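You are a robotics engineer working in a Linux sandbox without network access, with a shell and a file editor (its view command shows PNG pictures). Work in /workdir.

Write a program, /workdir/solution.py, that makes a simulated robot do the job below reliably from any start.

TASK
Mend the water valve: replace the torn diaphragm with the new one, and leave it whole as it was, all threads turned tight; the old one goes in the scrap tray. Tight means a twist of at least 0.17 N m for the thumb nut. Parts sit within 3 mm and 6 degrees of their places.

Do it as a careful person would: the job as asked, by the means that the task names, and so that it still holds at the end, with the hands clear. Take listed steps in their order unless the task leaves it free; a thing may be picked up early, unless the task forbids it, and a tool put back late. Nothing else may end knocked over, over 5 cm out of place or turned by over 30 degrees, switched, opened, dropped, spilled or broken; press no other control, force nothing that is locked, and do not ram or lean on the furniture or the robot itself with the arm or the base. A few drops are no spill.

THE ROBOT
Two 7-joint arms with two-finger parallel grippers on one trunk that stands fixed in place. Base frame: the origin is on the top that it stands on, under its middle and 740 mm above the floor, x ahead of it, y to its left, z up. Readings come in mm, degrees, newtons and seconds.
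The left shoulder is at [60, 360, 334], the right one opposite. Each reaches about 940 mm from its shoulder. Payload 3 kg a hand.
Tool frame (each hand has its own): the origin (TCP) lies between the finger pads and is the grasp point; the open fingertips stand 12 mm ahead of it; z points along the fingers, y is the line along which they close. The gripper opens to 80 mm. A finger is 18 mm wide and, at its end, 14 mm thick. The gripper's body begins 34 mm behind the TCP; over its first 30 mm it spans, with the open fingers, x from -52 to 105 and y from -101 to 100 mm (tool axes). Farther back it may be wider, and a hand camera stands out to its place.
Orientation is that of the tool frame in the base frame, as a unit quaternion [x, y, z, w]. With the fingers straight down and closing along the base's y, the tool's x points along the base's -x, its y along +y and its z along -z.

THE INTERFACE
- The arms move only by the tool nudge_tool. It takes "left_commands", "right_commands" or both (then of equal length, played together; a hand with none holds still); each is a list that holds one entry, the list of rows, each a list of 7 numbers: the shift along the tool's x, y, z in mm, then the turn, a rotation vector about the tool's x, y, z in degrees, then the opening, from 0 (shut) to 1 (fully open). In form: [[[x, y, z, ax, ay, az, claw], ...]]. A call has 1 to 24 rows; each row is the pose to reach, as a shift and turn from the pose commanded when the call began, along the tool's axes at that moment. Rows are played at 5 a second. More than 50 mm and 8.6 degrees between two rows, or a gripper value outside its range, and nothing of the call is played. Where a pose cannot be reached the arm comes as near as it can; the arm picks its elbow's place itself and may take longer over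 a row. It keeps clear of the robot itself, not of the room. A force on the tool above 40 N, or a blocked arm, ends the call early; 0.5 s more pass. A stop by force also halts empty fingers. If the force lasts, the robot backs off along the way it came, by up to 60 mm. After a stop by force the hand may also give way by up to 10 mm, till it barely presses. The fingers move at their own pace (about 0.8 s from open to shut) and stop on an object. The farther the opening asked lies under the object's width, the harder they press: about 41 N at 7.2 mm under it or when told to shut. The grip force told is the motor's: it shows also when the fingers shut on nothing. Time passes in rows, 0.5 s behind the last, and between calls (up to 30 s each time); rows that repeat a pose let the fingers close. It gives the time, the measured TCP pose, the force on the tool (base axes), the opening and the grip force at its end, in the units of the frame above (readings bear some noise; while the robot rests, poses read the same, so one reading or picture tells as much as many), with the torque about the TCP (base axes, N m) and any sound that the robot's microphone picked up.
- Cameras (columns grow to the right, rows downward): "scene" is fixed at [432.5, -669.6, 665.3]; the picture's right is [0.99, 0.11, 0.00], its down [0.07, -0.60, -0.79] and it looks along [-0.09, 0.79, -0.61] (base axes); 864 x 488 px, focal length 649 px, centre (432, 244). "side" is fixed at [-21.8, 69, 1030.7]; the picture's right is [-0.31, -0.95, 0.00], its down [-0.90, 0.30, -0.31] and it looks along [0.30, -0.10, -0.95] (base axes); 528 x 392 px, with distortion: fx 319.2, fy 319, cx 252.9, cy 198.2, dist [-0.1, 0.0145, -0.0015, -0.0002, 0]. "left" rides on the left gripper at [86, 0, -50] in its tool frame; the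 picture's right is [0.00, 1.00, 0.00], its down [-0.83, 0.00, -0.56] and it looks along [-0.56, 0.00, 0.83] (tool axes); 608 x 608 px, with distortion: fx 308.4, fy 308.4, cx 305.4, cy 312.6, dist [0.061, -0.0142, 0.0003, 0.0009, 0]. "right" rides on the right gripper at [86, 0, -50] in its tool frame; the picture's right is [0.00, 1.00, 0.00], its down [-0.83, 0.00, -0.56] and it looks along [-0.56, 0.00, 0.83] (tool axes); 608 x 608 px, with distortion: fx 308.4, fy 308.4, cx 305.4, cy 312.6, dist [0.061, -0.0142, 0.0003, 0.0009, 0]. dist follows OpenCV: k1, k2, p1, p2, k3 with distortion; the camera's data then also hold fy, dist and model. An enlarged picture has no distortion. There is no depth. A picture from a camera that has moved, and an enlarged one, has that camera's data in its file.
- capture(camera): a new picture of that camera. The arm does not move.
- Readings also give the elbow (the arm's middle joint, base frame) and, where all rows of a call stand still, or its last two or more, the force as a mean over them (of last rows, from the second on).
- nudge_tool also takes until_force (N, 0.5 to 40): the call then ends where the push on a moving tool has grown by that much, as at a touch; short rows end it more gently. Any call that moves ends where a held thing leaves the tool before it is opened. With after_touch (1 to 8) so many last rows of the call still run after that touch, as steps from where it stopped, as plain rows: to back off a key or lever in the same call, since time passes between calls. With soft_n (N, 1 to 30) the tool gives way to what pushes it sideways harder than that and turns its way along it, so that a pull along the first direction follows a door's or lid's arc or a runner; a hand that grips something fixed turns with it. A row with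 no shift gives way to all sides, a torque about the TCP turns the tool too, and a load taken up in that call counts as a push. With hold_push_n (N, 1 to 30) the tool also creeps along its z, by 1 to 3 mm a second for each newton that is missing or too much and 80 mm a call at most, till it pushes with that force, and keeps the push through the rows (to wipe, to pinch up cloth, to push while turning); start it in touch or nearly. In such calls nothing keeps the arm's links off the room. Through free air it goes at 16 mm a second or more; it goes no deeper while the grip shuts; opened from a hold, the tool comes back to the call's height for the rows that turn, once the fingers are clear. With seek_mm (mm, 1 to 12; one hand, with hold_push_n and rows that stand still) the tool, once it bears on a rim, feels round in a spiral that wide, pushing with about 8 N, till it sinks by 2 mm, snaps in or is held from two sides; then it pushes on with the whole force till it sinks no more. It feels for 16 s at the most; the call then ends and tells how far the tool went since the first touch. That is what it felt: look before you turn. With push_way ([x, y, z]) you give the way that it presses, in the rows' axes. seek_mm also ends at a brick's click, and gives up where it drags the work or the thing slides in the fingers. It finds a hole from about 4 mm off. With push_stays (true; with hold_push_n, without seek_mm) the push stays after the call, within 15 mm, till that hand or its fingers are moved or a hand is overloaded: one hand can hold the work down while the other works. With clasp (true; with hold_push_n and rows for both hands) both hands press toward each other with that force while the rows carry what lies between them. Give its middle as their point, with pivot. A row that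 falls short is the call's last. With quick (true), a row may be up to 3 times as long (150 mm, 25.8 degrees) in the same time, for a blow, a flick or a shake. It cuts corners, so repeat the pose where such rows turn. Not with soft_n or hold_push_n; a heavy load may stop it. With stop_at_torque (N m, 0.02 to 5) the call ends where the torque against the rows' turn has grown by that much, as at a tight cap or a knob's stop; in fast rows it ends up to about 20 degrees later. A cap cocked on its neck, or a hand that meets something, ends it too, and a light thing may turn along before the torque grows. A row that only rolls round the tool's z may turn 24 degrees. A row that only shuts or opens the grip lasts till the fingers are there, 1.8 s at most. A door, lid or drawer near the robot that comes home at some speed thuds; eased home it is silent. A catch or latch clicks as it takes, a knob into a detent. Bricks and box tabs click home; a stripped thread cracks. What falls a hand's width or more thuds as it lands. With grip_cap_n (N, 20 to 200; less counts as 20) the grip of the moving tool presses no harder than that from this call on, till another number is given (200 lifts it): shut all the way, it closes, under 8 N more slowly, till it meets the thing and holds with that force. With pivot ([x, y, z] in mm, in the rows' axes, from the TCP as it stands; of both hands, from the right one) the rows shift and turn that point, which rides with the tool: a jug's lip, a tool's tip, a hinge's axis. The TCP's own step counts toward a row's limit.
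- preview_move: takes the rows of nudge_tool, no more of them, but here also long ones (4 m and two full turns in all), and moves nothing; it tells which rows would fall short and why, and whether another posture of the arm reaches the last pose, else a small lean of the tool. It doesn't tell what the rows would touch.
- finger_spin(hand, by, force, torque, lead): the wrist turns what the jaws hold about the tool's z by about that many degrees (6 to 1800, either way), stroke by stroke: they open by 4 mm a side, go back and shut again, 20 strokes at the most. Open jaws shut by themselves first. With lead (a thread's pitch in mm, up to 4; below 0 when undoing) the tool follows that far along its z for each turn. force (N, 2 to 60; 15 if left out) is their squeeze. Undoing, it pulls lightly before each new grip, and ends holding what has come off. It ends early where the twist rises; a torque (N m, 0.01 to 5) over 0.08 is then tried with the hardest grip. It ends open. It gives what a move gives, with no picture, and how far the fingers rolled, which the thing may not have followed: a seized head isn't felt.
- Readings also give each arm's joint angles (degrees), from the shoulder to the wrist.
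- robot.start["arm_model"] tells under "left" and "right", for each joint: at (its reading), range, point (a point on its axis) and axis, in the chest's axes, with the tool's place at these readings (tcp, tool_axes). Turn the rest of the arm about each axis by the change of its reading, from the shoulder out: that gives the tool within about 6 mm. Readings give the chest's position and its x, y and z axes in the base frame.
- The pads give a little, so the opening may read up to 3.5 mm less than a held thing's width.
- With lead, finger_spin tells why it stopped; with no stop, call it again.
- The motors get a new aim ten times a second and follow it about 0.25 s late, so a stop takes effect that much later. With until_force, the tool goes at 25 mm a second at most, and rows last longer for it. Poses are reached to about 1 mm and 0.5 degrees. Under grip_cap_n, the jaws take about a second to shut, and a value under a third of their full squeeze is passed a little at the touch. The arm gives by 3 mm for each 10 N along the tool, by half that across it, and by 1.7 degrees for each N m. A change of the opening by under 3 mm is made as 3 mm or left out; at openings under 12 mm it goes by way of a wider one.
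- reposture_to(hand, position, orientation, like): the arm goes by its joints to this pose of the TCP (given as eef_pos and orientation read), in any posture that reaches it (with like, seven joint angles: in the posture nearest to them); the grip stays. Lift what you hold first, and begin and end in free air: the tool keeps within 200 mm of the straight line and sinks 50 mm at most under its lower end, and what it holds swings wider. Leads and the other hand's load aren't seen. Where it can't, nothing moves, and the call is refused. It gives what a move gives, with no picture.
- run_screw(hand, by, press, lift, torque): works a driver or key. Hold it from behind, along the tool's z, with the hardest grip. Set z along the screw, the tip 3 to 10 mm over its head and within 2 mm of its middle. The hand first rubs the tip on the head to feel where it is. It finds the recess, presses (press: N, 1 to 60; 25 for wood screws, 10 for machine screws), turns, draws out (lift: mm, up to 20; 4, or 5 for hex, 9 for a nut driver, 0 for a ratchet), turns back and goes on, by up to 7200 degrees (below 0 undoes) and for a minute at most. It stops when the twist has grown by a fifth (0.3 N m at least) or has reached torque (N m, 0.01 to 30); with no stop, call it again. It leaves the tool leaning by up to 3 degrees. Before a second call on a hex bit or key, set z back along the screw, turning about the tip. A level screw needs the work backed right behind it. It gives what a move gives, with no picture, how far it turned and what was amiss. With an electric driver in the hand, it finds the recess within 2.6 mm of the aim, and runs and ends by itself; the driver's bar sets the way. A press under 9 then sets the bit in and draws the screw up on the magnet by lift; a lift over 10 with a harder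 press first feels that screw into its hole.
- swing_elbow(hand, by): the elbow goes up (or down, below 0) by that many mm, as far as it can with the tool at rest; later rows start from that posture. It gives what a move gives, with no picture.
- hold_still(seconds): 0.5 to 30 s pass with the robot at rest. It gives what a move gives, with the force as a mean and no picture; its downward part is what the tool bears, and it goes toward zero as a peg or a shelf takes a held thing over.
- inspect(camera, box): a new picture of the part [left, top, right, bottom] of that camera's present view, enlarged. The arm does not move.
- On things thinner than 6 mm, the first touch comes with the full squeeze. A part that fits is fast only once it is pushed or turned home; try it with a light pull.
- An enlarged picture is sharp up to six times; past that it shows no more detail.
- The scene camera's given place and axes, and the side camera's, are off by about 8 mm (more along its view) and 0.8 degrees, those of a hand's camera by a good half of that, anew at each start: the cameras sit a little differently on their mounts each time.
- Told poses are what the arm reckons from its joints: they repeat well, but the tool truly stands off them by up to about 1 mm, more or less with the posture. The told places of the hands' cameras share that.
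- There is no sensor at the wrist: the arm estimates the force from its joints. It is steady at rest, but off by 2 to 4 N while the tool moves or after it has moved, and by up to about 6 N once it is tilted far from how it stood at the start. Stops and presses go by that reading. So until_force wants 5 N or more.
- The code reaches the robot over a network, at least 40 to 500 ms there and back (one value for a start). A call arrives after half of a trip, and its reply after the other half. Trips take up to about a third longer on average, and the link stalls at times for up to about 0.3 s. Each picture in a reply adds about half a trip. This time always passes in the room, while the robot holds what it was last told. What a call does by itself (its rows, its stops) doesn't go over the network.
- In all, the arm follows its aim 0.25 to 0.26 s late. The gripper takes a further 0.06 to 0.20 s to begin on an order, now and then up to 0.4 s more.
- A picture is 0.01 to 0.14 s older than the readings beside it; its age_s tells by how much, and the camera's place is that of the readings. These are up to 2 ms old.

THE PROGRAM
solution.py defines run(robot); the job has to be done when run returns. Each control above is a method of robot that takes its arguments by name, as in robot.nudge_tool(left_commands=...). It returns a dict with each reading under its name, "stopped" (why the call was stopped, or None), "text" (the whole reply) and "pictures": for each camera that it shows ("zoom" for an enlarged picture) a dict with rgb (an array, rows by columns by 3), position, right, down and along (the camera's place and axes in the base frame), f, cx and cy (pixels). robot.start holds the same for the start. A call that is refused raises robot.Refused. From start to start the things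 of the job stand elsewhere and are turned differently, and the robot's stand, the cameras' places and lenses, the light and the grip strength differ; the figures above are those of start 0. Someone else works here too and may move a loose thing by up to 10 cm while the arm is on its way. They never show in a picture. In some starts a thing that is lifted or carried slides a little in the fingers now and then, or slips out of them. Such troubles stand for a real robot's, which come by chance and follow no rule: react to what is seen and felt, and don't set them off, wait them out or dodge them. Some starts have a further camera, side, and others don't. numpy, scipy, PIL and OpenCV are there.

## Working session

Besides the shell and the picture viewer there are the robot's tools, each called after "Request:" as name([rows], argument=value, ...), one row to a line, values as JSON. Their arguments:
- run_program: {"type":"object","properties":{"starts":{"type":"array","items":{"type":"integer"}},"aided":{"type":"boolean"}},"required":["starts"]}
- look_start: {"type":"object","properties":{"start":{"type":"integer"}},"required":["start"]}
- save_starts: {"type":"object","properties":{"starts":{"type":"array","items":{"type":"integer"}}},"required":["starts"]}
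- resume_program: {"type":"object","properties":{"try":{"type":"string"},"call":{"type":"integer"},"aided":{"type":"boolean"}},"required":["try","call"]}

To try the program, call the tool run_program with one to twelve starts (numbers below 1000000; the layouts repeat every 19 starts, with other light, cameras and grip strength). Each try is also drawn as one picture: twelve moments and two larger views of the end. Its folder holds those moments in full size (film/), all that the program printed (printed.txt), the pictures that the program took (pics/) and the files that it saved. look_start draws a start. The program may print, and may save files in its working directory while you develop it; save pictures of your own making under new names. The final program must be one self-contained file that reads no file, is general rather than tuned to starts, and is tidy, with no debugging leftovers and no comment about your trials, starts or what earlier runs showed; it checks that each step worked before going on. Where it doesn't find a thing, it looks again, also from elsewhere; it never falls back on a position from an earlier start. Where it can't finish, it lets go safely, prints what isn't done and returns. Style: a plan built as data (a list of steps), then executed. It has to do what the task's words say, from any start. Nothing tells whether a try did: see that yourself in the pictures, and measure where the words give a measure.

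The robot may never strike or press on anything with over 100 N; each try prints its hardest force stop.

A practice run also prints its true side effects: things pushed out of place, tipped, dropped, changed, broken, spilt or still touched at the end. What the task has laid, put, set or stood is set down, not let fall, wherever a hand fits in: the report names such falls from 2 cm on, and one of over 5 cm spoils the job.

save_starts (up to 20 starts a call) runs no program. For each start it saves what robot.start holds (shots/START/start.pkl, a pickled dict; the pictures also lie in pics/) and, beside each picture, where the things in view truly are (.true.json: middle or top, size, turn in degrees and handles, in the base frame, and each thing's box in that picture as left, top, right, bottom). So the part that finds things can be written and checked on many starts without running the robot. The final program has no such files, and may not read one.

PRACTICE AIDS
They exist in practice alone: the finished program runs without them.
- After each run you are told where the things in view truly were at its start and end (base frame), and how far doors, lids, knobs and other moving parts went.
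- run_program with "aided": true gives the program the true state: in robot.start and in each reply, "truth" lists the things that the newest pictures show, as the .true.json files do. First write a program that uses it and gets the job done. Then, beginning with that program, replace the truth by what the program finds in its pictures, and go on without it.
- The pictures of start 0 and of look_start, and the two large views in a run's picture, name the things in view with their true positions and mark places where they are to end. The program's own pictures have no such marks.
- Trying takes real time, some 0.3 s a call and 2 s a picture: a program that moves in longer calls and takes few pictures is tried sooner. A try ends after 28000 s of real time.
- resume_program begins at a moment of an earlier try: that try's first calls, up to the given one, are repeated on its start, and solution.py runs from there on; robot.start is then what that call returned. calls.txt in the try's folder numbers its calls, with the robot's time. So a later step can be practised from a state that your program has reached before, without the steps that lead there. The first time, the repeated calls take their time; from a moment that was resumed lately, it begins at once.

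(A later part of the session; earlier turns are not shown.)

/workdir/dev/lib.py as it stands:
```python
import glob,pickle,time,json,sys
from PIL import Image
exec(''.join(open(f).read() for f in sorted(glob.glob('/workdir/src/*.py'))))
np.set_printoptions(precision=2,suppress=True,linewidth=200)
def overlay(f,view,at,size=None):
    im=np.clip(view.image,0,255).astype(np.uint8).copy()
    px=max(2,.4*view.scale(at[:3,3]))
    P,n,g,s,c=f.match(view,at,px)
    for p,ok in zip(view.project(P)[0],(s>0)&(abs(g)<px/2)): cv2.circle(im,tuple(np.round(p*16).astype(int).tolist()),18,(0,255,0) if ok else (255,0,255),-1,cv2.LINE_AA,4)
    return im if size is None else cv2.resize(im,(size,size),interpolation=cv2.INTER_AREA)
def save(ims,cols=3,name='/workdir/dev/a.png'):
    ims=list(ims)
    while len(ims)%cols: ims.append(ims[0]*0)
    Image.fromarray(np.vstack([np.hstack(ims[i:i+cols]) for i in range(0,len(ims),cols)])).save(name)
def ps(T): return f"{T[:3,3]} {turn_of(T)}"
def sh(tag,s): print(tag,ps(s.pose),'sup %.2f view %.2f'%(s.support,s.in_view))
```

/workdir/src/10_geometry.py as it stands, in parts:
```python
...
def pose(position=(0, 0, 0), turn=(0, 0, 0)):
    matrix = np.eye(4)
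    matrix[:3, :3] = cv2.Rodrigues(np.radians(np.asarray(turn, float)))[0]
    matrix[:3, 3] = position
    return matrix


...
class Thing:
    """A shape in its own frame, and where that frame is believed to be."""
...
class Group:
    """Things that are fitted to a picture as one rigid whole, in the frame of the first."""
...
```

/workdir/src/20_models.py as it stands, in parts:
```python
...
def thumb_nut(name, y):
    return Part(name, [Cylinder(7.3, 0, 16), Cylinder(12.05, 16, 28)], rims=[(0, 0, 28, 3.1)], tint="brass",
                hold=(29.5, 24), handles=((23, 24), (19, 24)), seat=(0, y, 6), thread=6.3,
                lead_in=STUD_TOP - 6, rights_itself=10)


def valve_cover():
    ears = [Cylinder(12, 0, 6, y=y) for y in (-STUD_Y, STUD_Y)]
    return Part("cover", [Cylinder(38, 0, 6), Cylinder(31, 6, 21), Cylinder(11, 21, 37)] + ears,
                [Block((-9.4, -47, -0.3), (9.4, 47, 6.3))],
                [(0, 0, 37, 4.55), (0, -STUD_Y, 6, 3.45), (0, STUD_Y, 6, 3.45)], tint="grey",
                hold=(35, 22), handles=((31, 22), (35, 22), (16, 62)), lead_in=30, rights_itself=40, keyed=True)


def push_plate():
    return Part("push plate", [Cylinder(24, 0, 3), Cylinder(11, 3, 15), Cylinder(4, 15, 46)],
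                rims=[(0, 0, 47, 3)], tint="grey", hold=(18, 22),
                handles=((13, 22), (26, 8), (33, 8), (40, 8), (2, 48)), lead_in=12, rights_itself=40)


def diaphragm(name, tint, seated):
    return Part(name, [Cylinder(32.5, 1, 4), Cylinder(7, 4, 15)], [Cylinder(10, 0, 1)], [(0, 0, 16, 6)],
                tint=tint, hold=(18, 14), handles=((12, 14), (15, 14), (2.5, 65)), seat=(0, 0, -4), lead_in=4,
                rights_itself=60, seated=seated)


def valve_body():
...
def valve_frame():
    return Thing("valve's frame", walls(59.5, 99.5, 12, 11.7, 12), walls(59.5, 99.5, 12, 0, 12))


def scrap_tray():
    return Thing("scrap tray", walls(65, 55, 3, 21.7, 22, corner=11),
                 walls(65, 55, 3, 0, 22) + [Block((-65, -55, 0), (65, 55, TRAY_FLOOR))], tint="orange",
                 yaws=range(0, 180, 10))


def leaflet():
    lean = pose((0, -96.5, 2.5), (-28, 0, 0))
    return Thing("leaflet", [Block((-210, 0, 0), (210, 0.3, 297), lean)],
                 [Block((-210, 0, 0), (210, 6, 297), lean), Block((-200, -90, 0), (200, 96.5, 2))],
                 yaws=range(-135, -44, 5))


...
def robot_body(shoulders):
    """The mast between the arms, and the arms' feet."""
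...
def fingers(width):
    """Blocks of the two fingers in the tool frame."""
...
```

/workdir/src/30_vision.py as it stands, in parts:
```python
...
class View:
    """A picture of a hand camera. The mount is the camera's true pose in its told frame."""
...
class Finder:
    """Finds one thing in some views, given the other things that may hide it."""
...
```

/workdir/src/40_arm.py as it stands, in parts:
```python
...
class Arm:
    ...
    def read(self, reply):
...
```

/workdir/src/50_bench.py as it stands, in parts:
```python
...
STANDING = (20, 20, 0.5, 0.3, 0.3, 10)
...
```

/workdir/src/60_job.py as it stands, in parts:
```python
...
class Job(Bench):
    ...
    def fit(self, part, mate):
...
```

Request:
run_program(starts=[2,5], aided=true)

```text
start 2: the program ran to its end; ended at 87 s after 54 calls; force stops 0; side effects: none; picture: runs/008_start2/film.png
truly, at the start (base frame, mm): new diaphragm middle [233.0, 245.0, 8.0], turned -116.0 degrees; valve cover middle [280.0, 49.0, 65.0], turned -90.0 degrees; thumb nut middle [280.0, 101.0, 67.0], turned -90.0 degrees; thumb nut middle [280.0, -3.0, 66.0], turned -90.0 degrees; cal scrap top [239.0, -185.0, 4.0], turned -77.0 degrees; leaflet middle [592.0, -71.0, 133.0], turned -81.0 degrees; water valve body middle [280.0, 50.0, 35.0], turned -90.0 degrees
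truly, at the end (base frame, mm): new diaphragm middle [233.0, 245.0, 8.0], turned -116.0 degrees; push plate middle [280.0, 49.0, 70.0], turned -90.0 degrees; valve cover middle [280.0, 49.0, 65.0], turned -90.0 degrees; thumb nut middle [280.0, 101.0, 67.0], turned -90.0 degrees; thumb nut middle [280.0, -3.0, 66.0], turned -90.0 degrees; cal scrap top [239.0, -185.0, 4.0], turned -77.0 degrees; water valve body middle [280.0, 50.0, 35.0], turned -90.0 degrees; scrap tray middle [239.0, -185.0, 11.0], turned -77.0 degrees; leaflet middle [592.0, -71.0, 133.0], turned -81.0 degrees
[-178.74   43.81    0.  ] sup 0.20 view 0.60 merit 0.20 (1.0s)
  see#51 scrap tray: [ 242.98 -185.51   -0.02] [  0.06  -0.02 101.07] moved [ -37.02 -185.51   -0.02] sup 0.49 view 0.72 merit 0.49 (2.4s)
  see#51 new diaphragm: [234.81 244.46  -0.01] [-0.  0.  0.] moved [-45.19 244.46  -0.01] sup 0.71 view 0.47 merit 0.71 (0.3s)
   #53 t86.8 nudge r n12 [0.6, -0.1, 0.1, 0.1, -0.1, 60.1, 1.0]  -> [279.5, -0.3, 344.7] yaw 180.0 lean 0.3 w 79.9 g 0.1 F [-0.4, -1.6, 0.1] Tz 0.01 q [33, -24, 23, 140, 11, 63, -130]  right joints allow a turn about the tool's z of: [280.0, -90.0]
  see#54 leaflet: [167.97  88.62  -0.02] [  -0.03   -0.02 -100.96] moved [-112.03   88.62   -0.02] sup 0.20 view 0.70 merit 0.20 (1.5s)
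  see#54 scrap tray: [ 243.09 -185.63   -0.07] [  0.08  -0.03 100.93] moved [ -36.91 -185.63   -0.07] sup 0.47 view 0.82 merit 0.47 (3.7s)
Stopped: not found: leaflet, scrap tray. Not done: survey leaflet; unscrew first nut; set aside first nut.
END call 54 t 86.8 wall 108
                                                                                                                                                                                                                                                                                                                                                                                                                                                                                                                                                                                                                                                                                                                                                                                                                                                                                                                                                                                                                                                                                                                                                                                                                                                                                                                                                                                                                                                                                                                                                            last step 5

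start 5: the program ran to its end; ended at 125 s after 67 calls; force stops 0; side effects: none; picture: runs/008_start5/film.png
truly, at the start (base frame, mm): new diaphragm middle [135.0, 194.0, 8.0], turned -103.0 degrees; push plate middle [230.0, 49.0, 70.0], turned -90.0 degrees; valve cover middle [230.0, 49.0, 65.0], turned -90.0 degrees; thumb nut middle [230.0, 101.0, 67.0], turned -90.0 degrees; thumb nut middle [230.0, -3.0, 66.0], turned -90.0 degrees; cal scrap top [321.0, -196.0, 4.0], turned -117.0 degrees; leaflet middle [406.0, 162.0, 133.0], turned -89.0 degrees; scrap tray middle [321.0, -196.0, 11.0], turned -117.0 degrees; water valve body middle [230.0, 50.0, 35.0], turned -90.0 degrees
truly, at the end (base frame, mm): new diaphragm middle [135.0, 194.0, 8.0], turned -103.0 degrees; push plate middle [230.0, 49.0, 70.0], turned -90.0 degrees; valve cover middle [230.0, 49.0, 65.0], turned -90.0 degrees; thumb nut middle [230.0, 101.0, 67.0], turned -90.0 degrees; thumb nut middle [230.0, -3.0, 66.0], turned -90.0 degrees; cal scrap top [321.0, -196.0, 4.0], turned -117.0 degrees; leaflet middle [406.0, 162.0, 133.0], turned -89.0 degrees; water valve body middle [230.0, 50.0, 35.0], turned -90.0 degrees; scrap tray middle [321.0, -196.0, 11.0], turned -117.0 degrees
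 63, -189]  right joints allow a turn about the tool's z of: [340.0, -20.0]
  see#64 leaflet: [124.08  66.26  -0.01] [  0.     0.01 -89.32] moved [-155.92   66.26   -0.01] sup 0.42 view 0.66 merit 0.42 (1.0s)
  see#64 scrap tray: [ 323.41 -192.56    0.19] [-0.08  0.04 63.07] moved [  43.41 -192.56    0.19] sup 0.67 view 0.60 merit 0.67 (3.1s)
  see#64 new diaphragm: [133.87 192.79  -0.02] [ 0.01 -0.02 -0.  ] moved [-146.13  192.79   -0.02] sup 0.71 view 0.99 merit 0.71 (0.3s)
   #66 t124.5 nudge r n12 [0.2, 0.3, -0.4, 0.4, -0.0, 60.3, 1.0]  -> [280.3, -0.1, 344.7] yaw 179.8 lean 0.2 w 79.9 g 0.0 F [-2.0, 0.8, 0.5] Tz -0.08 q [27, -26, 29, 140, 14, 64, -133]  right joints allow a turn about the tool's z of: [280.0, -80.0]
  see#67 leaflet: [124.19  66.25  -0.  ] [ -0.    -0.   -89.39] moved [-155.81   66.25   -0.  ] sup 0.29 view 0.62 merit 0.29 (1.4s)
Stopped: not found: leaflet. Not done: survey leaflet; unscrew first nut; set aside first nut.
END call 67 t 124.5 wall 155
                                                                                                                                                                                                                                                                                                                                                                                                                                                                                                                                                                                                                                                                                                                                                                                                                                                                                                                                                                                                                                                                                                                                                                                                                                                                                                                                                                                                                                                                    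                                                                                        last step 5
```

```bash
cd /workdir; cat > dev/lg <<'E'
#!/bin/bash
# brief log: dev/lg run [pattern]
grep -v '^ *last step' runs/$1/printed.txt | sed -E 's/ +(left|right) joints allow.*//; s/  +/ /g' | grep -E "${2:-.}" | cut -c1-${3:-200}
E
chmod +x dev/lg; dev/lg 008_start5 . 190 | sed 's/ w .* q / q /' | head -75; dev/lg 008_start2 'see|STEP|PREV|prev'; ls -la --time-style=full-iso runs/008*/printed.txt
```

```text
== STEP 0 clear hands call 0 t 0 wall 0
 #1 t1.0 nudge l n1 [0.0, 0.0, -6.9, 0.0, 0.0, 0.0, 1.0] -> [492.5, 315.1, 344.8] yaw -0.0 lean 0.0 q [4, -20, 2, 138, 1, 62, 5]
 #2 t5.1 repos l n1 [0] {'hand': 'left'} -> [310.1, 530.3, 345.2] yaw -90.0 lean 0.3 q [-33, -47, -1, 157, -1, 70, -123] 
 #3 t6.4 nudge r n2 [0.0, 0.0, -66.8, 0.0, 0.0, 0.0, 1.0] -> [539.7, -120.1, 345.5] yaw -0.0 lean 0.1 q [22, -2, 5, 120, 0, 63, 26]
 #4 t11.0 repos r n1 [0] {'hand': 'right'} -> [310.2, -529.8, 344.6] yaw 90.0 lean 0.3 q [-33, -47, -1, 158, -1, 69, -123] 
== STEP 1 find valve call 4 t 11.0 wall 12
 #5 t16.3 repos l n1 [0] {'hand': 'left'} -> [279.5, -0.4, 345.4] yaw 0.1 lean 0.2 q [58, -23, 0, 140, 0, 62, 59] 
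 #7 t18.2 nudge l n3 [-0.5, 0.4, 0.4, 0.0, 0.2, 0.1, 1.0] -> [280.9, 0.1, 344.2] yaw 0.1 lean 0.4 q [58, -22, 0, 140, 0, 62, 58]
 see#8 valve body*: [231.96 49.12 37.36] [ 0.59 0.33 -0.56] moved [-48.04 49.12 -9.14] sup 0.90 view 1.00 merit 0.90 (5.4s)
== STEP 2 exp1 call 8 t 18.2 wall 24
 #9 preview left hand would fall short: row 1 (row 1: the arm would meet the robot's body; short by 116.0 mm and 0.0 degrees; no clear posture reaches the last pose from here)
PREVIEW left (0, 0, 130) False
 #10 preview left hand would fall short: row 1 (row 1: the arm would meet the robot's body; short by 155.0 mm and 0.0 degrees; no clear posture reaches the last pose from here)
PREVIEW left (0, 0, 30) False
 #11 preview left hand would fall short: row 1 (row 1: the arm would meet the robot's body; short by 41.0 mm and 0.0 degrees; no clear posture reaches the last pose from here; it does with t
PREVIEW left (103, -23, 18) False
PREVIEW left (70, 139, 18) True
 #13 preview left hand would fall short: row 1 (row 1: the arm would meet the other arm; short by 210.0 mm and 0.0 degrees; no clear posture reaches the last pose from here)
PREVIEW left (60, -300, 100) False
PREVIEW left (280, 0, -20) True
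== STEP 3 calibrate left call 14 t 18.2 wall 33
 #16 t30.5 nudge l n13 [47.6, 48.7, 214.6, 0.1, -0.3, 0.1, 1.0] -> [232.3, 49.4, 130.6] yaw -0.2 lean 0.1 q [58, -8, 3, 164, 1, 23, 60]
 #17 t32.6 nudge l n6 [0.0, 0.0, 0.0, 0.0, 0.0, 105.1, 1.0] -> [232.3, 49.3, 130.0] yaw -105.7 lean 0.0 q [67, -8, -7, 164, -2, 23, -43]
 see#18 valve body*: [227.54 45.67 34.73] [ 0.59 0.48 -0.14] moved [-4.42 -3.44 -2.63] sup 0.40 view 1.00 merit 0.40 (0.4s)
 #19 t36.0 nudge l n7 [0.0, 0.0, 0.0, 0.0, 0.0, 131.9, 1.0] -> [231.9, 49.6, 130.0] yaw 122.4 lean 0.3 q [83, -8, -24, 164, -8, 23, -171]
 see#20 valve body*: [228.52 53.57 35.09] [ 1.39 0.62 -1. ] moved [-3.44 4.46 -2.27] sup 0.40 view 1.00 merit 0.40 (0.5s)
 #21 t39.0 nudge l n4 [0.0, 0.0, 0.0, 0.0, 0.0, -60.9, 1.0] -> [232.1, 49.3, 129.9] yaw -176.1 lean 0.3 q [74, -8, -15, 164, -6, 23, -111]
 see#22 valve body*: [227.27 50.55 36.06] [ 1.13 -0.41 -0.58] moved [-4.69 1.43 -1.3 ] sup 0.85 view 0.99 merit 0.85 (0.4s)
 #23 t42.5 nudge l n7 [0.0, 0.0, 0.0, 0.0, 0.0, -130.9, 1.0] -> [232.3, 49.2, 130.1] yaw -45.0 lean 0.1 q [62, -7, -2, 164, -1, 23, 17]
 see#24 valve body*: [231.32 47.17 46.94] [ 1.22 0.15 -0.6 ] moved [ 3.81 -3.4 0.44] sup 0.83 view 1.00 merit 0.83 (0.5s)
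 #25 t45.3 nudge l n4 [0.0, 0.0, 0.0, 0.0, 0.0, -68.4, 1.0] -> [232.3, 49.2, 130.0] yaw 23.3 lean 0.4 q [54, -8, 8, 164, 2, 23, 83]
 see#26 valve body*: [229.96 49.85 46.41] [ 1.01 0.06 -0.57] moved [-0.24 0.12 -0.09] sup 0.86 view 1.00 merit 0.86 (0.4s)
calibrate left: the views of the left camera do not agree
 #28 t48.8 nudge l n6 [1.8, 1.4, -0.0, -0.1, 0.3, 23.3, 1.0] -> [230.5, 49.7, 129.9] yaw -0.5 lean 0.2 q [56, -8, 6, 165, 2, 23, 59]
 #29 t50.9 nudge l n6 [0.0, 0.0, 0.0, 0.0, 0.0, 104.1, 1.0] -> [230.3, 49.7, 129.7] yaw -104.8 lean 0.3 q [70, -8, -9, 165, -3, 23, -42]
 see#30 valve body*: [230.22 49.57 46.64] [ 1.04 -0.09 -0.53] moved [ 0.1 -0.18 0.14] sup 0.80 view 1.00 merit 0.80 (0.4s)
 #31 t54.3 nudge l n7 [0.0, 0.0, 0.0, 0.0, 0.0, 133.2, 1.0] -> [230.1, 49.7, 130.2] yaw 121.8 lean 0.1 q [86, -8, -27, 165, -10, 23, -170]
 see#32 valve body*: [229.45 52.38 46.55] [ 0.75 -0.09 -0.55] moved [0.82 5.24 0.05] sup 0.78 view 1.00 merit 0.78 (0.4s)
 #33 t57.1 nudge l n4 [0.0, 0.0, 0.0, 0.0, 0.0, -60.3, 1.0] -> [230.5, 49.4, 130.3] yaw -177.3 lean 0.4 q [78, -8, -18, 165, -5, 23, -112]
 see#34 valve body*: [230.11 49.73 46.33] [ 1.15 -0.07 -0.55] moved [-0.07 0.14 -0.17] sup 0.85 view 1.00 merit 0.85 (0.4s)
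 #35 t60.4 nudge l n7 [0.0, 0.0, 0.0, 0.0, 0.0, -132.3, 1.0] -> [230.1, 49.7, 129.9] yaw -44.6 lean 0.1 q [60, -8, 2, 165, 1, 23, 16]
 see#36 valve body*: [230.24 49.69 46.48] [ 1.06 0.09 -0.54] moved [ 0.07 0.08 -0.02] sup 0.84 view 1.00 merit 0.84 (0.3s)
 #37 t63.1 nudge l n4 [0.0, 0.0, 0.0, 0.0, 0.0, -69.0, 1.0] -> [230.6, 49.9, 129.8] yaw 24.4 lean 0.2 q [55, -8, 6, 165, 2, 23, 84]
 see#38 valve body*: [230.16 49.54 46.54] [ 0.96 0. -0.61] moved [-0.01 -0.11 0.04] sup 0.86 view 1.00 merit 0.86 (0.3s)
== STEP 4 calibrate right call 38 t 63.1 wall 82
 #40 t68.0 nudge l n13 [-23.9, -66.2, -215.2, -0.1, -0.1, 24.4, 1.0] -> [278.9, -0.8, 344.7] yaw -0.3 lean 0.2 q [59, -22, -1, 140, 0, 62, 58]
 #41 t69.2 nudge l n1 [0.0, -0.0, -0.3, -0.0, -0.0, 0.0, 1.0] -> [280.0, -1.1, 345.8] yaw -0.3 lean 0.2 q [59, -22, -1, 140, 0, 62, 58]
 #42 t74.5 repos l n1 [0] {'hand': 'left'} -> [310.1, 529.8, 344.9] yaw -89.8 lean 0.3 q [-33, -47, -1, 157, -1, 69, -124] 
 #43 t79.9 repos r n1 [0] {'hand': 'right'} -> [280.1, 0.2, 345.0] yaw 0.1 lean 0.4 q [58, -22, 0, 140, 0, 62, 58] 
 #45 t83.8 nudge r n13 [48.5, 50.0, 215.2, -0.1, -0.3, 0.1, 1.0] -> [231.9, 49.9, 129.3] yaw 0.1 lean 0.3 q [58, 5, 9, 148, -2, 26, 69]
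 #46 t85.9 nudge r n6 [0.0, 0.0, 0.0, 0.0, 0.0, -113.6, 1.0] -> [232.0, 49.6, 129.3] yaw 113.7 lean 0.3 q [48, 5, 18, 148, -4, 27, -44]
 see#47 valve body*: [230.72 48.79 45.24] [1.77 0.45 0.17] moved [ 0.54 -0.83 -1.26] sup 0.81 view 1.00 merit 0.81 (0.4s)
 #48 t89.3 nudge r n7 [0.0, 0.0, 0.0, 0.0, 0.0, 128.5, 1.0] -> [231.3, 50.1, 130.0] yaw -15.2 lean 0.5 q [56, 5, 11, 148, -3, 27, 85]
 see#49 valve body*: [229. 49.08 46.79] [ 0.89 -0.9 0.17] moved [-1.71 0.27 0.29] sup 0.87 view 0.98 merit 0.87 (0.5s)
 #50 t92.1 nudge r n4 [0.0, 0.0, 0.0, 0.0, 0.0, -65.1, 1.0] -> [231.6, 49.9, 129.7] yaw 50.6 lean 0.3 q [50, 5, 17, 148, -3, 26, 19]
 see#51 valve body*: [229.85 49.48 46.32] [ 1.06 -0.06 0.18] moved [-0.06 0.12 -0.18] sup 0.84 view 1.00 merit 0.84 (0.3s)
 #52 t95.4 nudge r n7 [0.0, 0.0, 0.0, 0.0, 0.0, -129.0, 1.0] -> [231.8, 50.0, 129.2] yaw 179.3 lean 0.5 q [39, 6, 27, 148, -6, 26, -107]
 see#53 valve body*: [229.87 49.74 46.71] [0.99 0.1 0.18] moved [-0.03 0.36 0.21] sup 0.82 view 0.98 merit 0.82 (0.4s)
 #54 t98.2 nudge r n4 [0.0, 0.0, 0.0, 0.0, 0.0, -67.6, 1.0] -> [231.9, 50.3, 129.7] yaw -112.8 lean 0.3 q [32, 6, 34, 148, -8, 27, -174]
 see#55 valve body*: [230.1 49.52 46.47] [ 0.95 -0.08 0.21] moved [ 0.25 0.03 -0.03] sup 0.79 view 1.00 merit 0.79 (0.4s)
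== STEP 5 survey leaflet call 55 t 98.2 wall 122
 #56 preview right hand would fall short: row 13, 14, 15, 16, 17, 18 (row 13: joint 1, 7 at its end (1 is at the shoulder); short by 1.0 mm and 100.0 degrees; another posture of the arm reac
 #57 preview right hand would fall short: row 14 (row 14: joint 1, 2, 7 at its end (1 is at the shoulder); short by 2.0 mm and 95.0 degrees; another posture of the arm reaches the last pose)
 #59 t106.4 nudge r n24 [-26.6, 64.6, -215.2, -0.2, -0.4, 127.2, 1.0] -> [278.7, -0.2, 344.9] yaw 119.6 lean 0.2 q [15, -30, 40, 140, 20, 66, -78]
 #62 t113.2 nudge r n24 [1.0, 0.6, -0.1, 1.2, -0.0, -92.3, 1.0] -> [279.0, -1.8, 345.6] yaw -148.2 lean 1.2 q [32, -26, 24, 141, 12, 62, -163]
 #63 t115.7 nudge r n8 [1.8, -1.0, 0.6, -0.8, -1.0, -28.2, 1.0] -> [279.6, -0.0, 344.6] yaw -119.7 lean 0.3 q [37, -24, 20, 140, 8, 63, -189]
 see#64 leaflet: [124.08 66.26 -0.01] [ 0. 0.01 -89.32] moved [-155.92 66.26 -0.01] sup 0.42 view 0.66 merit 0.42 (1.0s)
 see#64 scrap tray: [ 323.41 -192.56 0.19] [-0.08 0.04 63.07] moved [ 43.41 -192.56 0.19] sup 0.67 view 0.60 merit 0.67 (3.1s)
 see#64 new diaphragm: [133.87 192.79 -0.02] [ 0.01 -0.02 -0. ] moved [-146.13 192.79 -0.02] sup 0.71 view 0.99 merit 0.71 (0.3s)
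 #66 t124.5 nudge r n12 [0.2, 0.3, -0.4, 0.4, -0.0, 60.3, 1.0] -> [280.3, -0.1, 344.7] yaw 179.8 lean 0.2 q [27, -26, 29, 140, 14, 64, -133]
 see#67 leaflet: [124.19 66.25 -0. ] [ -0. -0. -89.39] moved [-155.81 66.25 -0. ] sup 0.29 view 0.62 merit 0.29 (1.4s)
Stopped: not found: leaflet. Not done: survey leaflet; unscrew first nut; set aside first nut.
END call 67 t 124.5 wall 155
== STEP 0 clear hands call 0 t 0 wall 0
== STEP 1 find valve call 4 t 10.1 wall 9
 see#8 valve body*: [276.94 52.62 48.23] [0.77 0.23 0.46] moved [-3.06 52.62 1.73] sup 0.85 view 1.00 merit 0.85 (5.2s)
== STEP 2 exp1 call 8 t 16.6 wall 21
 #9 preview left hand would fall short: row 1 (row 1: the arm would meet the robot's body; short by 116.0 mm and 0.0 degrees; no clear posture reaches the last pose from here)
PREVIEW left (0, 0, 130) False
 #10 preview left hand would fall short: row 1 (row 1: the arm would meet the robot's body; short by 156.0 mm and 0.0 degrees; no clear posture reaches the last pose from here)
PREVIEW left (0, 0, 30) False
 #11 preview left hand would fall short: row 1 (row 1: the arm would meet the robot's body; short by 42.0 mm and 0.0 degrees; no clear posture reaches the last pose from here; it does with the tool tu
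PREVIEW left (103, -23, 18) False
PREVIEW left (70, 139, 18) True
 #13 preview left hand would fall short: row 1 (row 1: the arm would meet the other arm; short by 210.0 mm and 0.0 degrees; no clear posture reaches the last pose from here)
PREVIEW left (60, -300, 100) False
PREVIEW left (280, 0, -20) True
== STEP 3 calibrate left call 14 t 16.6 wall 28
 see#18 valve body*: [283.56 50.86 47.12] [ 1.03 -0.28 0.45] moved [ 6.62 -1.76 -1.1 ] sup 0.75 view 1.00 merit 0.75 (0.4s)
 see#20 valve body*: [279.3 46.66 45.92] [0.86 0.2 0.33] moved [-4.26 -4.2 -0.58] sup 0.64 view 1.00 merit 0.64 (0.5s)
 see#22 valve body*: [280.79 49.54 46.69] [ 0.97 -0.27 0.32] moved [ 0.31 -0.19 0.19] sup 0.85 view 0.98 merit 0.85 (0.3s)
 see#24 valve body*: [280.44 49.36 46.79] [1.04 0.18 0.38] moved [-0.1 -0.33 0.29] sup 0.85 view 0.98 merit 0.85 (0.4s)
 see#26 valve body*: [280.49 49.25 46.37] [0.86 0.12 0.32] moved [-0.05 -0.33 -0.13] sup 0.85 view 0.99 merit 0.85 (0.3s)
== STEP 4 calibrate right call 26 t 38.0 wall 47
 see#35 valve body*: [277.98 44.93 49.9 ] [ 1.08 -0.58 0.14] moved [-2.56 -4.57 3.4 ] sup 0.78 view 0.99 merit 0.78 (0.5s)
 see#37 valve body*: [278.3 53.58 46.75] [0.68 0.39 0.21] moved [0.3 8.68 0.25] sup 0.86 view 0.94 merit 0.86 (0.4s)
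 see#39 valve body*: [280.03 49.11 46.53] [0.89 0.01 0.02] moved [-0.21 -0.05 0.03] sup 0.83 view 1.00 merit 0.83 (0.4s)
 see#41 valve body*: [280.31 49.05 46.55] [ 1.13 -0.08 0.07] moved [ 0.11 -0.11 0.05] sup 0.81 view 0.96 merit 0.81 (0.3s)
 see#43 valve body*: [279.95 49.29 46.56] [ 1.13 -0.1 0.08] moved [-0.29 0.16 0.06] sup 0.82 view 1.00 merit 0.82 (0.4s)
== STEP 5 survey leaflet call 43 t 68.0 wall 78
 #44 preview right hand would fall short: row 14, 15, 16, 17, 18 (row 14: joint 1, 2, 7 at its end (1 is at the shoulder); short by 1.0 mm and 85.0 degrees; another posture of the arm reaches the last
 #45 preview right hand would fall short: row 14 (row 14: joint 1, 2, 7 at its end (1 is at the shoulder); short by 2.0 mm and 95.0 degrees; another posture of the arm reaches the last pose)
 see#51 leaflet: [101.26 43.81 0. ] [ 0. -0. -79.74] moved [-178.74 43.81 0. ] sup 0.20 view 0.60 merit 0.20 (1.0s)
 see#51 scrap tray: [ 242.98 -185.51 -0.02] [ 0.06 -0.02 101.07] moved [ -37.02 -185.51 -0.02] sup 0.49 view 0.72 merit 0.49 (2.4s)
 see#51 new diaphragm: [234.81 244.46 -0.01] [-0. 0. 0.] moved [-45.19 244.46 -0.01] sup 0.71 view 0.47 merit 0.71 (0.3s)
 see#54 leaflet: [167.97 88.62 -0.02] [ -0.03 -0.02 -100.96] moved [-112.03 88.62 -0.02] sup 0.20 view 0.70 merit 0.20 (1.5s)
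 see#54 scrap tray: [ 243.09 -185.63 -0.07] [ 0.08 -0.03 100.93] moved [ -36.91 -185.63 -0.07] sup 0.47 view 0.82 merit 0.47 (3.7s)
-rw-r--r-- 1 agent agent 11071 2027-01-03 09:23:10.912272227 +0000 runs/008_start2/printed.txt
-rw-r--r-- 1 agent agent 13362 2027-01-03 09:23:57.900273680 +0000 runs/008_start5/printed.txt
```

```bash
cd /workdir; cat >> dev/lib.py <<'E'
def load(run,n):
    """view n of a run, and the things as they were believed then"""
    e=[e for e in pickle.load(open(f'/workdir/runs/{run}/views.pkl','rb'))]
    fs=[f for f in sorted(glob.glob(f'/workdir/runs/{run}/pics/*.png')) if '/000_' not in f][-len(e):]
    i=[x['n'] for x in e].index(n); e=e[i]; p=json.load(open(fs[i][:-3]+'json')); p['rgb']=np.array(Image.open(fs[i]).convert('RGB'))
    v=View(p,e['mount'],e['white'],[Thing('f',fingers(e['width']),pose=e['pose'])]); v.e=e; v.file=fs[i]
    T={t.name:t for t in [valve_body(),valve_frame(),leaflet(),scrap_tray(),valve_cover(),thumb_nut("first nut",-52),thumb_nut("second nut",52),push_plate(),diaphragm("torn diaphragm","grey",True),diaphragm("new diaphragm","red",False)]}
    for k,t in T.items(): t.pose,t.sure,t.seated=e['things'][k]
    T['robot']=robot_body([(60,360,334),(60,-360,334)]); T['robot'].sure=True
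    return v,T
def rest(T,th): return [t for t in T.values() if t.sure and t not in th.members]
def valve(T): return Group([T['valve body']]+[t for t in T.values() if getattr(t,'seated',0)])
E
ls runs/008_start5/pics; cat runs/008_start5/pics/0[1-9]*right.json | head -c 600; python - <<'E'
exec(open('/workdir/dev/lib.py').read())
D=[]
for run,ns,lf,tr in (('008_start5',(60,64,67),pose((406,162,0),(0,0,-89)),pose((321,-196,0),(0,0,-117))),('008_start2',(48,51,54),pose((592,-71,0),(0,0,-81)),pose((239,-185,0),(0,0,-77)))):
    print([e['n'] for e in pickle.load(open(f'/workdir/runs/{run}/views.pkl','rb'))])
    for n in ns:
        v,T=load(run,n); th=T['leaflet']; f=Finder(th,[v],rest(T,th)); s=f.fit(lf,STANDING,10); sh('leaf',s); D.append(overlay(f,v,s.pose))
        th=T['scrap tray']; f=Finder(th,[v],rest(T,th)); s=f.fit(tr,STANDING,3); sh('  tray',s)
save(D)
E
```

```text
000_left.json
000_left.png
000_right.json
000_right.png
000_scene.json
000_scene.png
000_side.json
000_side.png
011_left.json
011_left.png
023_zoom.json
023_zoom.png
026_zoom.json
026_zoom.png
028_zoom.json
028_zoom.png
031_zoom.json
031_zoom.png
033_zoom.json
033_zoom.png
038_zoom.json
038_zoom.png
041_zoom.json
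041_zoom.png
043_zoom.json
043_zoom.png
046_zoom.json
046_zoom.png
048_zoom.json
048_zoom.png
061_zoom.json
061_zoom.png
063_zoom.json
063_zoom.png
066_zoom.json
066_zoom.png
068_zoom.json
068_zoom.png
071_zoom.json
071_zoom.png
077_right.json
077_right.png
082_right.json
082_right.png
086_right.json
086_right.png
{"position": [321.9, -74.8, 394.4], "right": [-0.8699, -0.4932, 0.0006], "down": [-0.4077, 0.7199, 0.5618], "along": [-0.2776, 0.4885, -0.8273], "f": 308.4, "cx": 305.4, "cy": 312.6, "fy": 308.4, "dist": [0.061, -0.0142, 0.0003, 0.0009, 0], "model": "radial", "age_s": 0.044}{"position": [321.8, 75.2, 394.0], "right": [0.8676, -0.4972, 0.0066], "down": [-0.4133, -0.7138, 0.5654], "along": [-0.2764, -0.4932, -0.8248], "f": 308.4, "cx": 305.4, "cy": 312.6, "fy": 308.4, "dist": [0.061, -0.0142, 0.0003, 0.0009, 0], "model": "radial", "age_s": 0.022}{"position": [366.4, 0.2, 394.0], "right": [-0.001[8, 18, 20, 22, 24, 26, 30, 32, 34, 36, 38, 47, 49, 51, 53, 55, 60, 64, 67]
leaf [405.38 161.95   0.  ] [  0.14   0.22 -88.33] sup 0.89 view 0.50
  tray [ 322.12 -195.28   -0.  ] [  -0.      0.   -116.52] sup 0.96 view 0.26
leaf [405.39 162.74  -0.  ] [ -0.09  -0.01 -88.35] sup 0.64 view 0.25
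  tray [ 321.61 -196.39    0.11] [  -0.12   -0.11 -116.62] sup 0.76 view 1.00
leaf [404.94 162.32   0.  ] [ -0.45  -0.23 -88.25] sup 0.97 view 0.36
  tray [ 321.78 -195.23   -0.08] [  -0.04    0.02 -116.76] sup 0.89 view 1.00
[8, 18, 20, 22, 24, 26, 35, 37, 39, 41, 43, 48, 51, 54]
leaf [594.54 -69.22   0.  ] [  0.01   0.12 -81.  ] sup 0.95 view 0.18
  tray [ 238.28 -185.15   -0.04] [  0.03  -0.02 -76.51] sup 0.67 view 0.51
leaf [594.78 -71.89   0.  ] [ -0.01   0.   -81.02] sup 0.95 view 0.18
  tray [ 241.44 -184.3     0.18] [ -0.14  -0.03 -76.6 ] sup 0.55 view 1.00
leaf [592. -71.   0.] [  0.   0. -81.] sup 0.00 view 0.00
  tray [ 240.89 -184.02   -0.15] [  0.1    0.06 -76.76] sup 0.67 view 1.00
```

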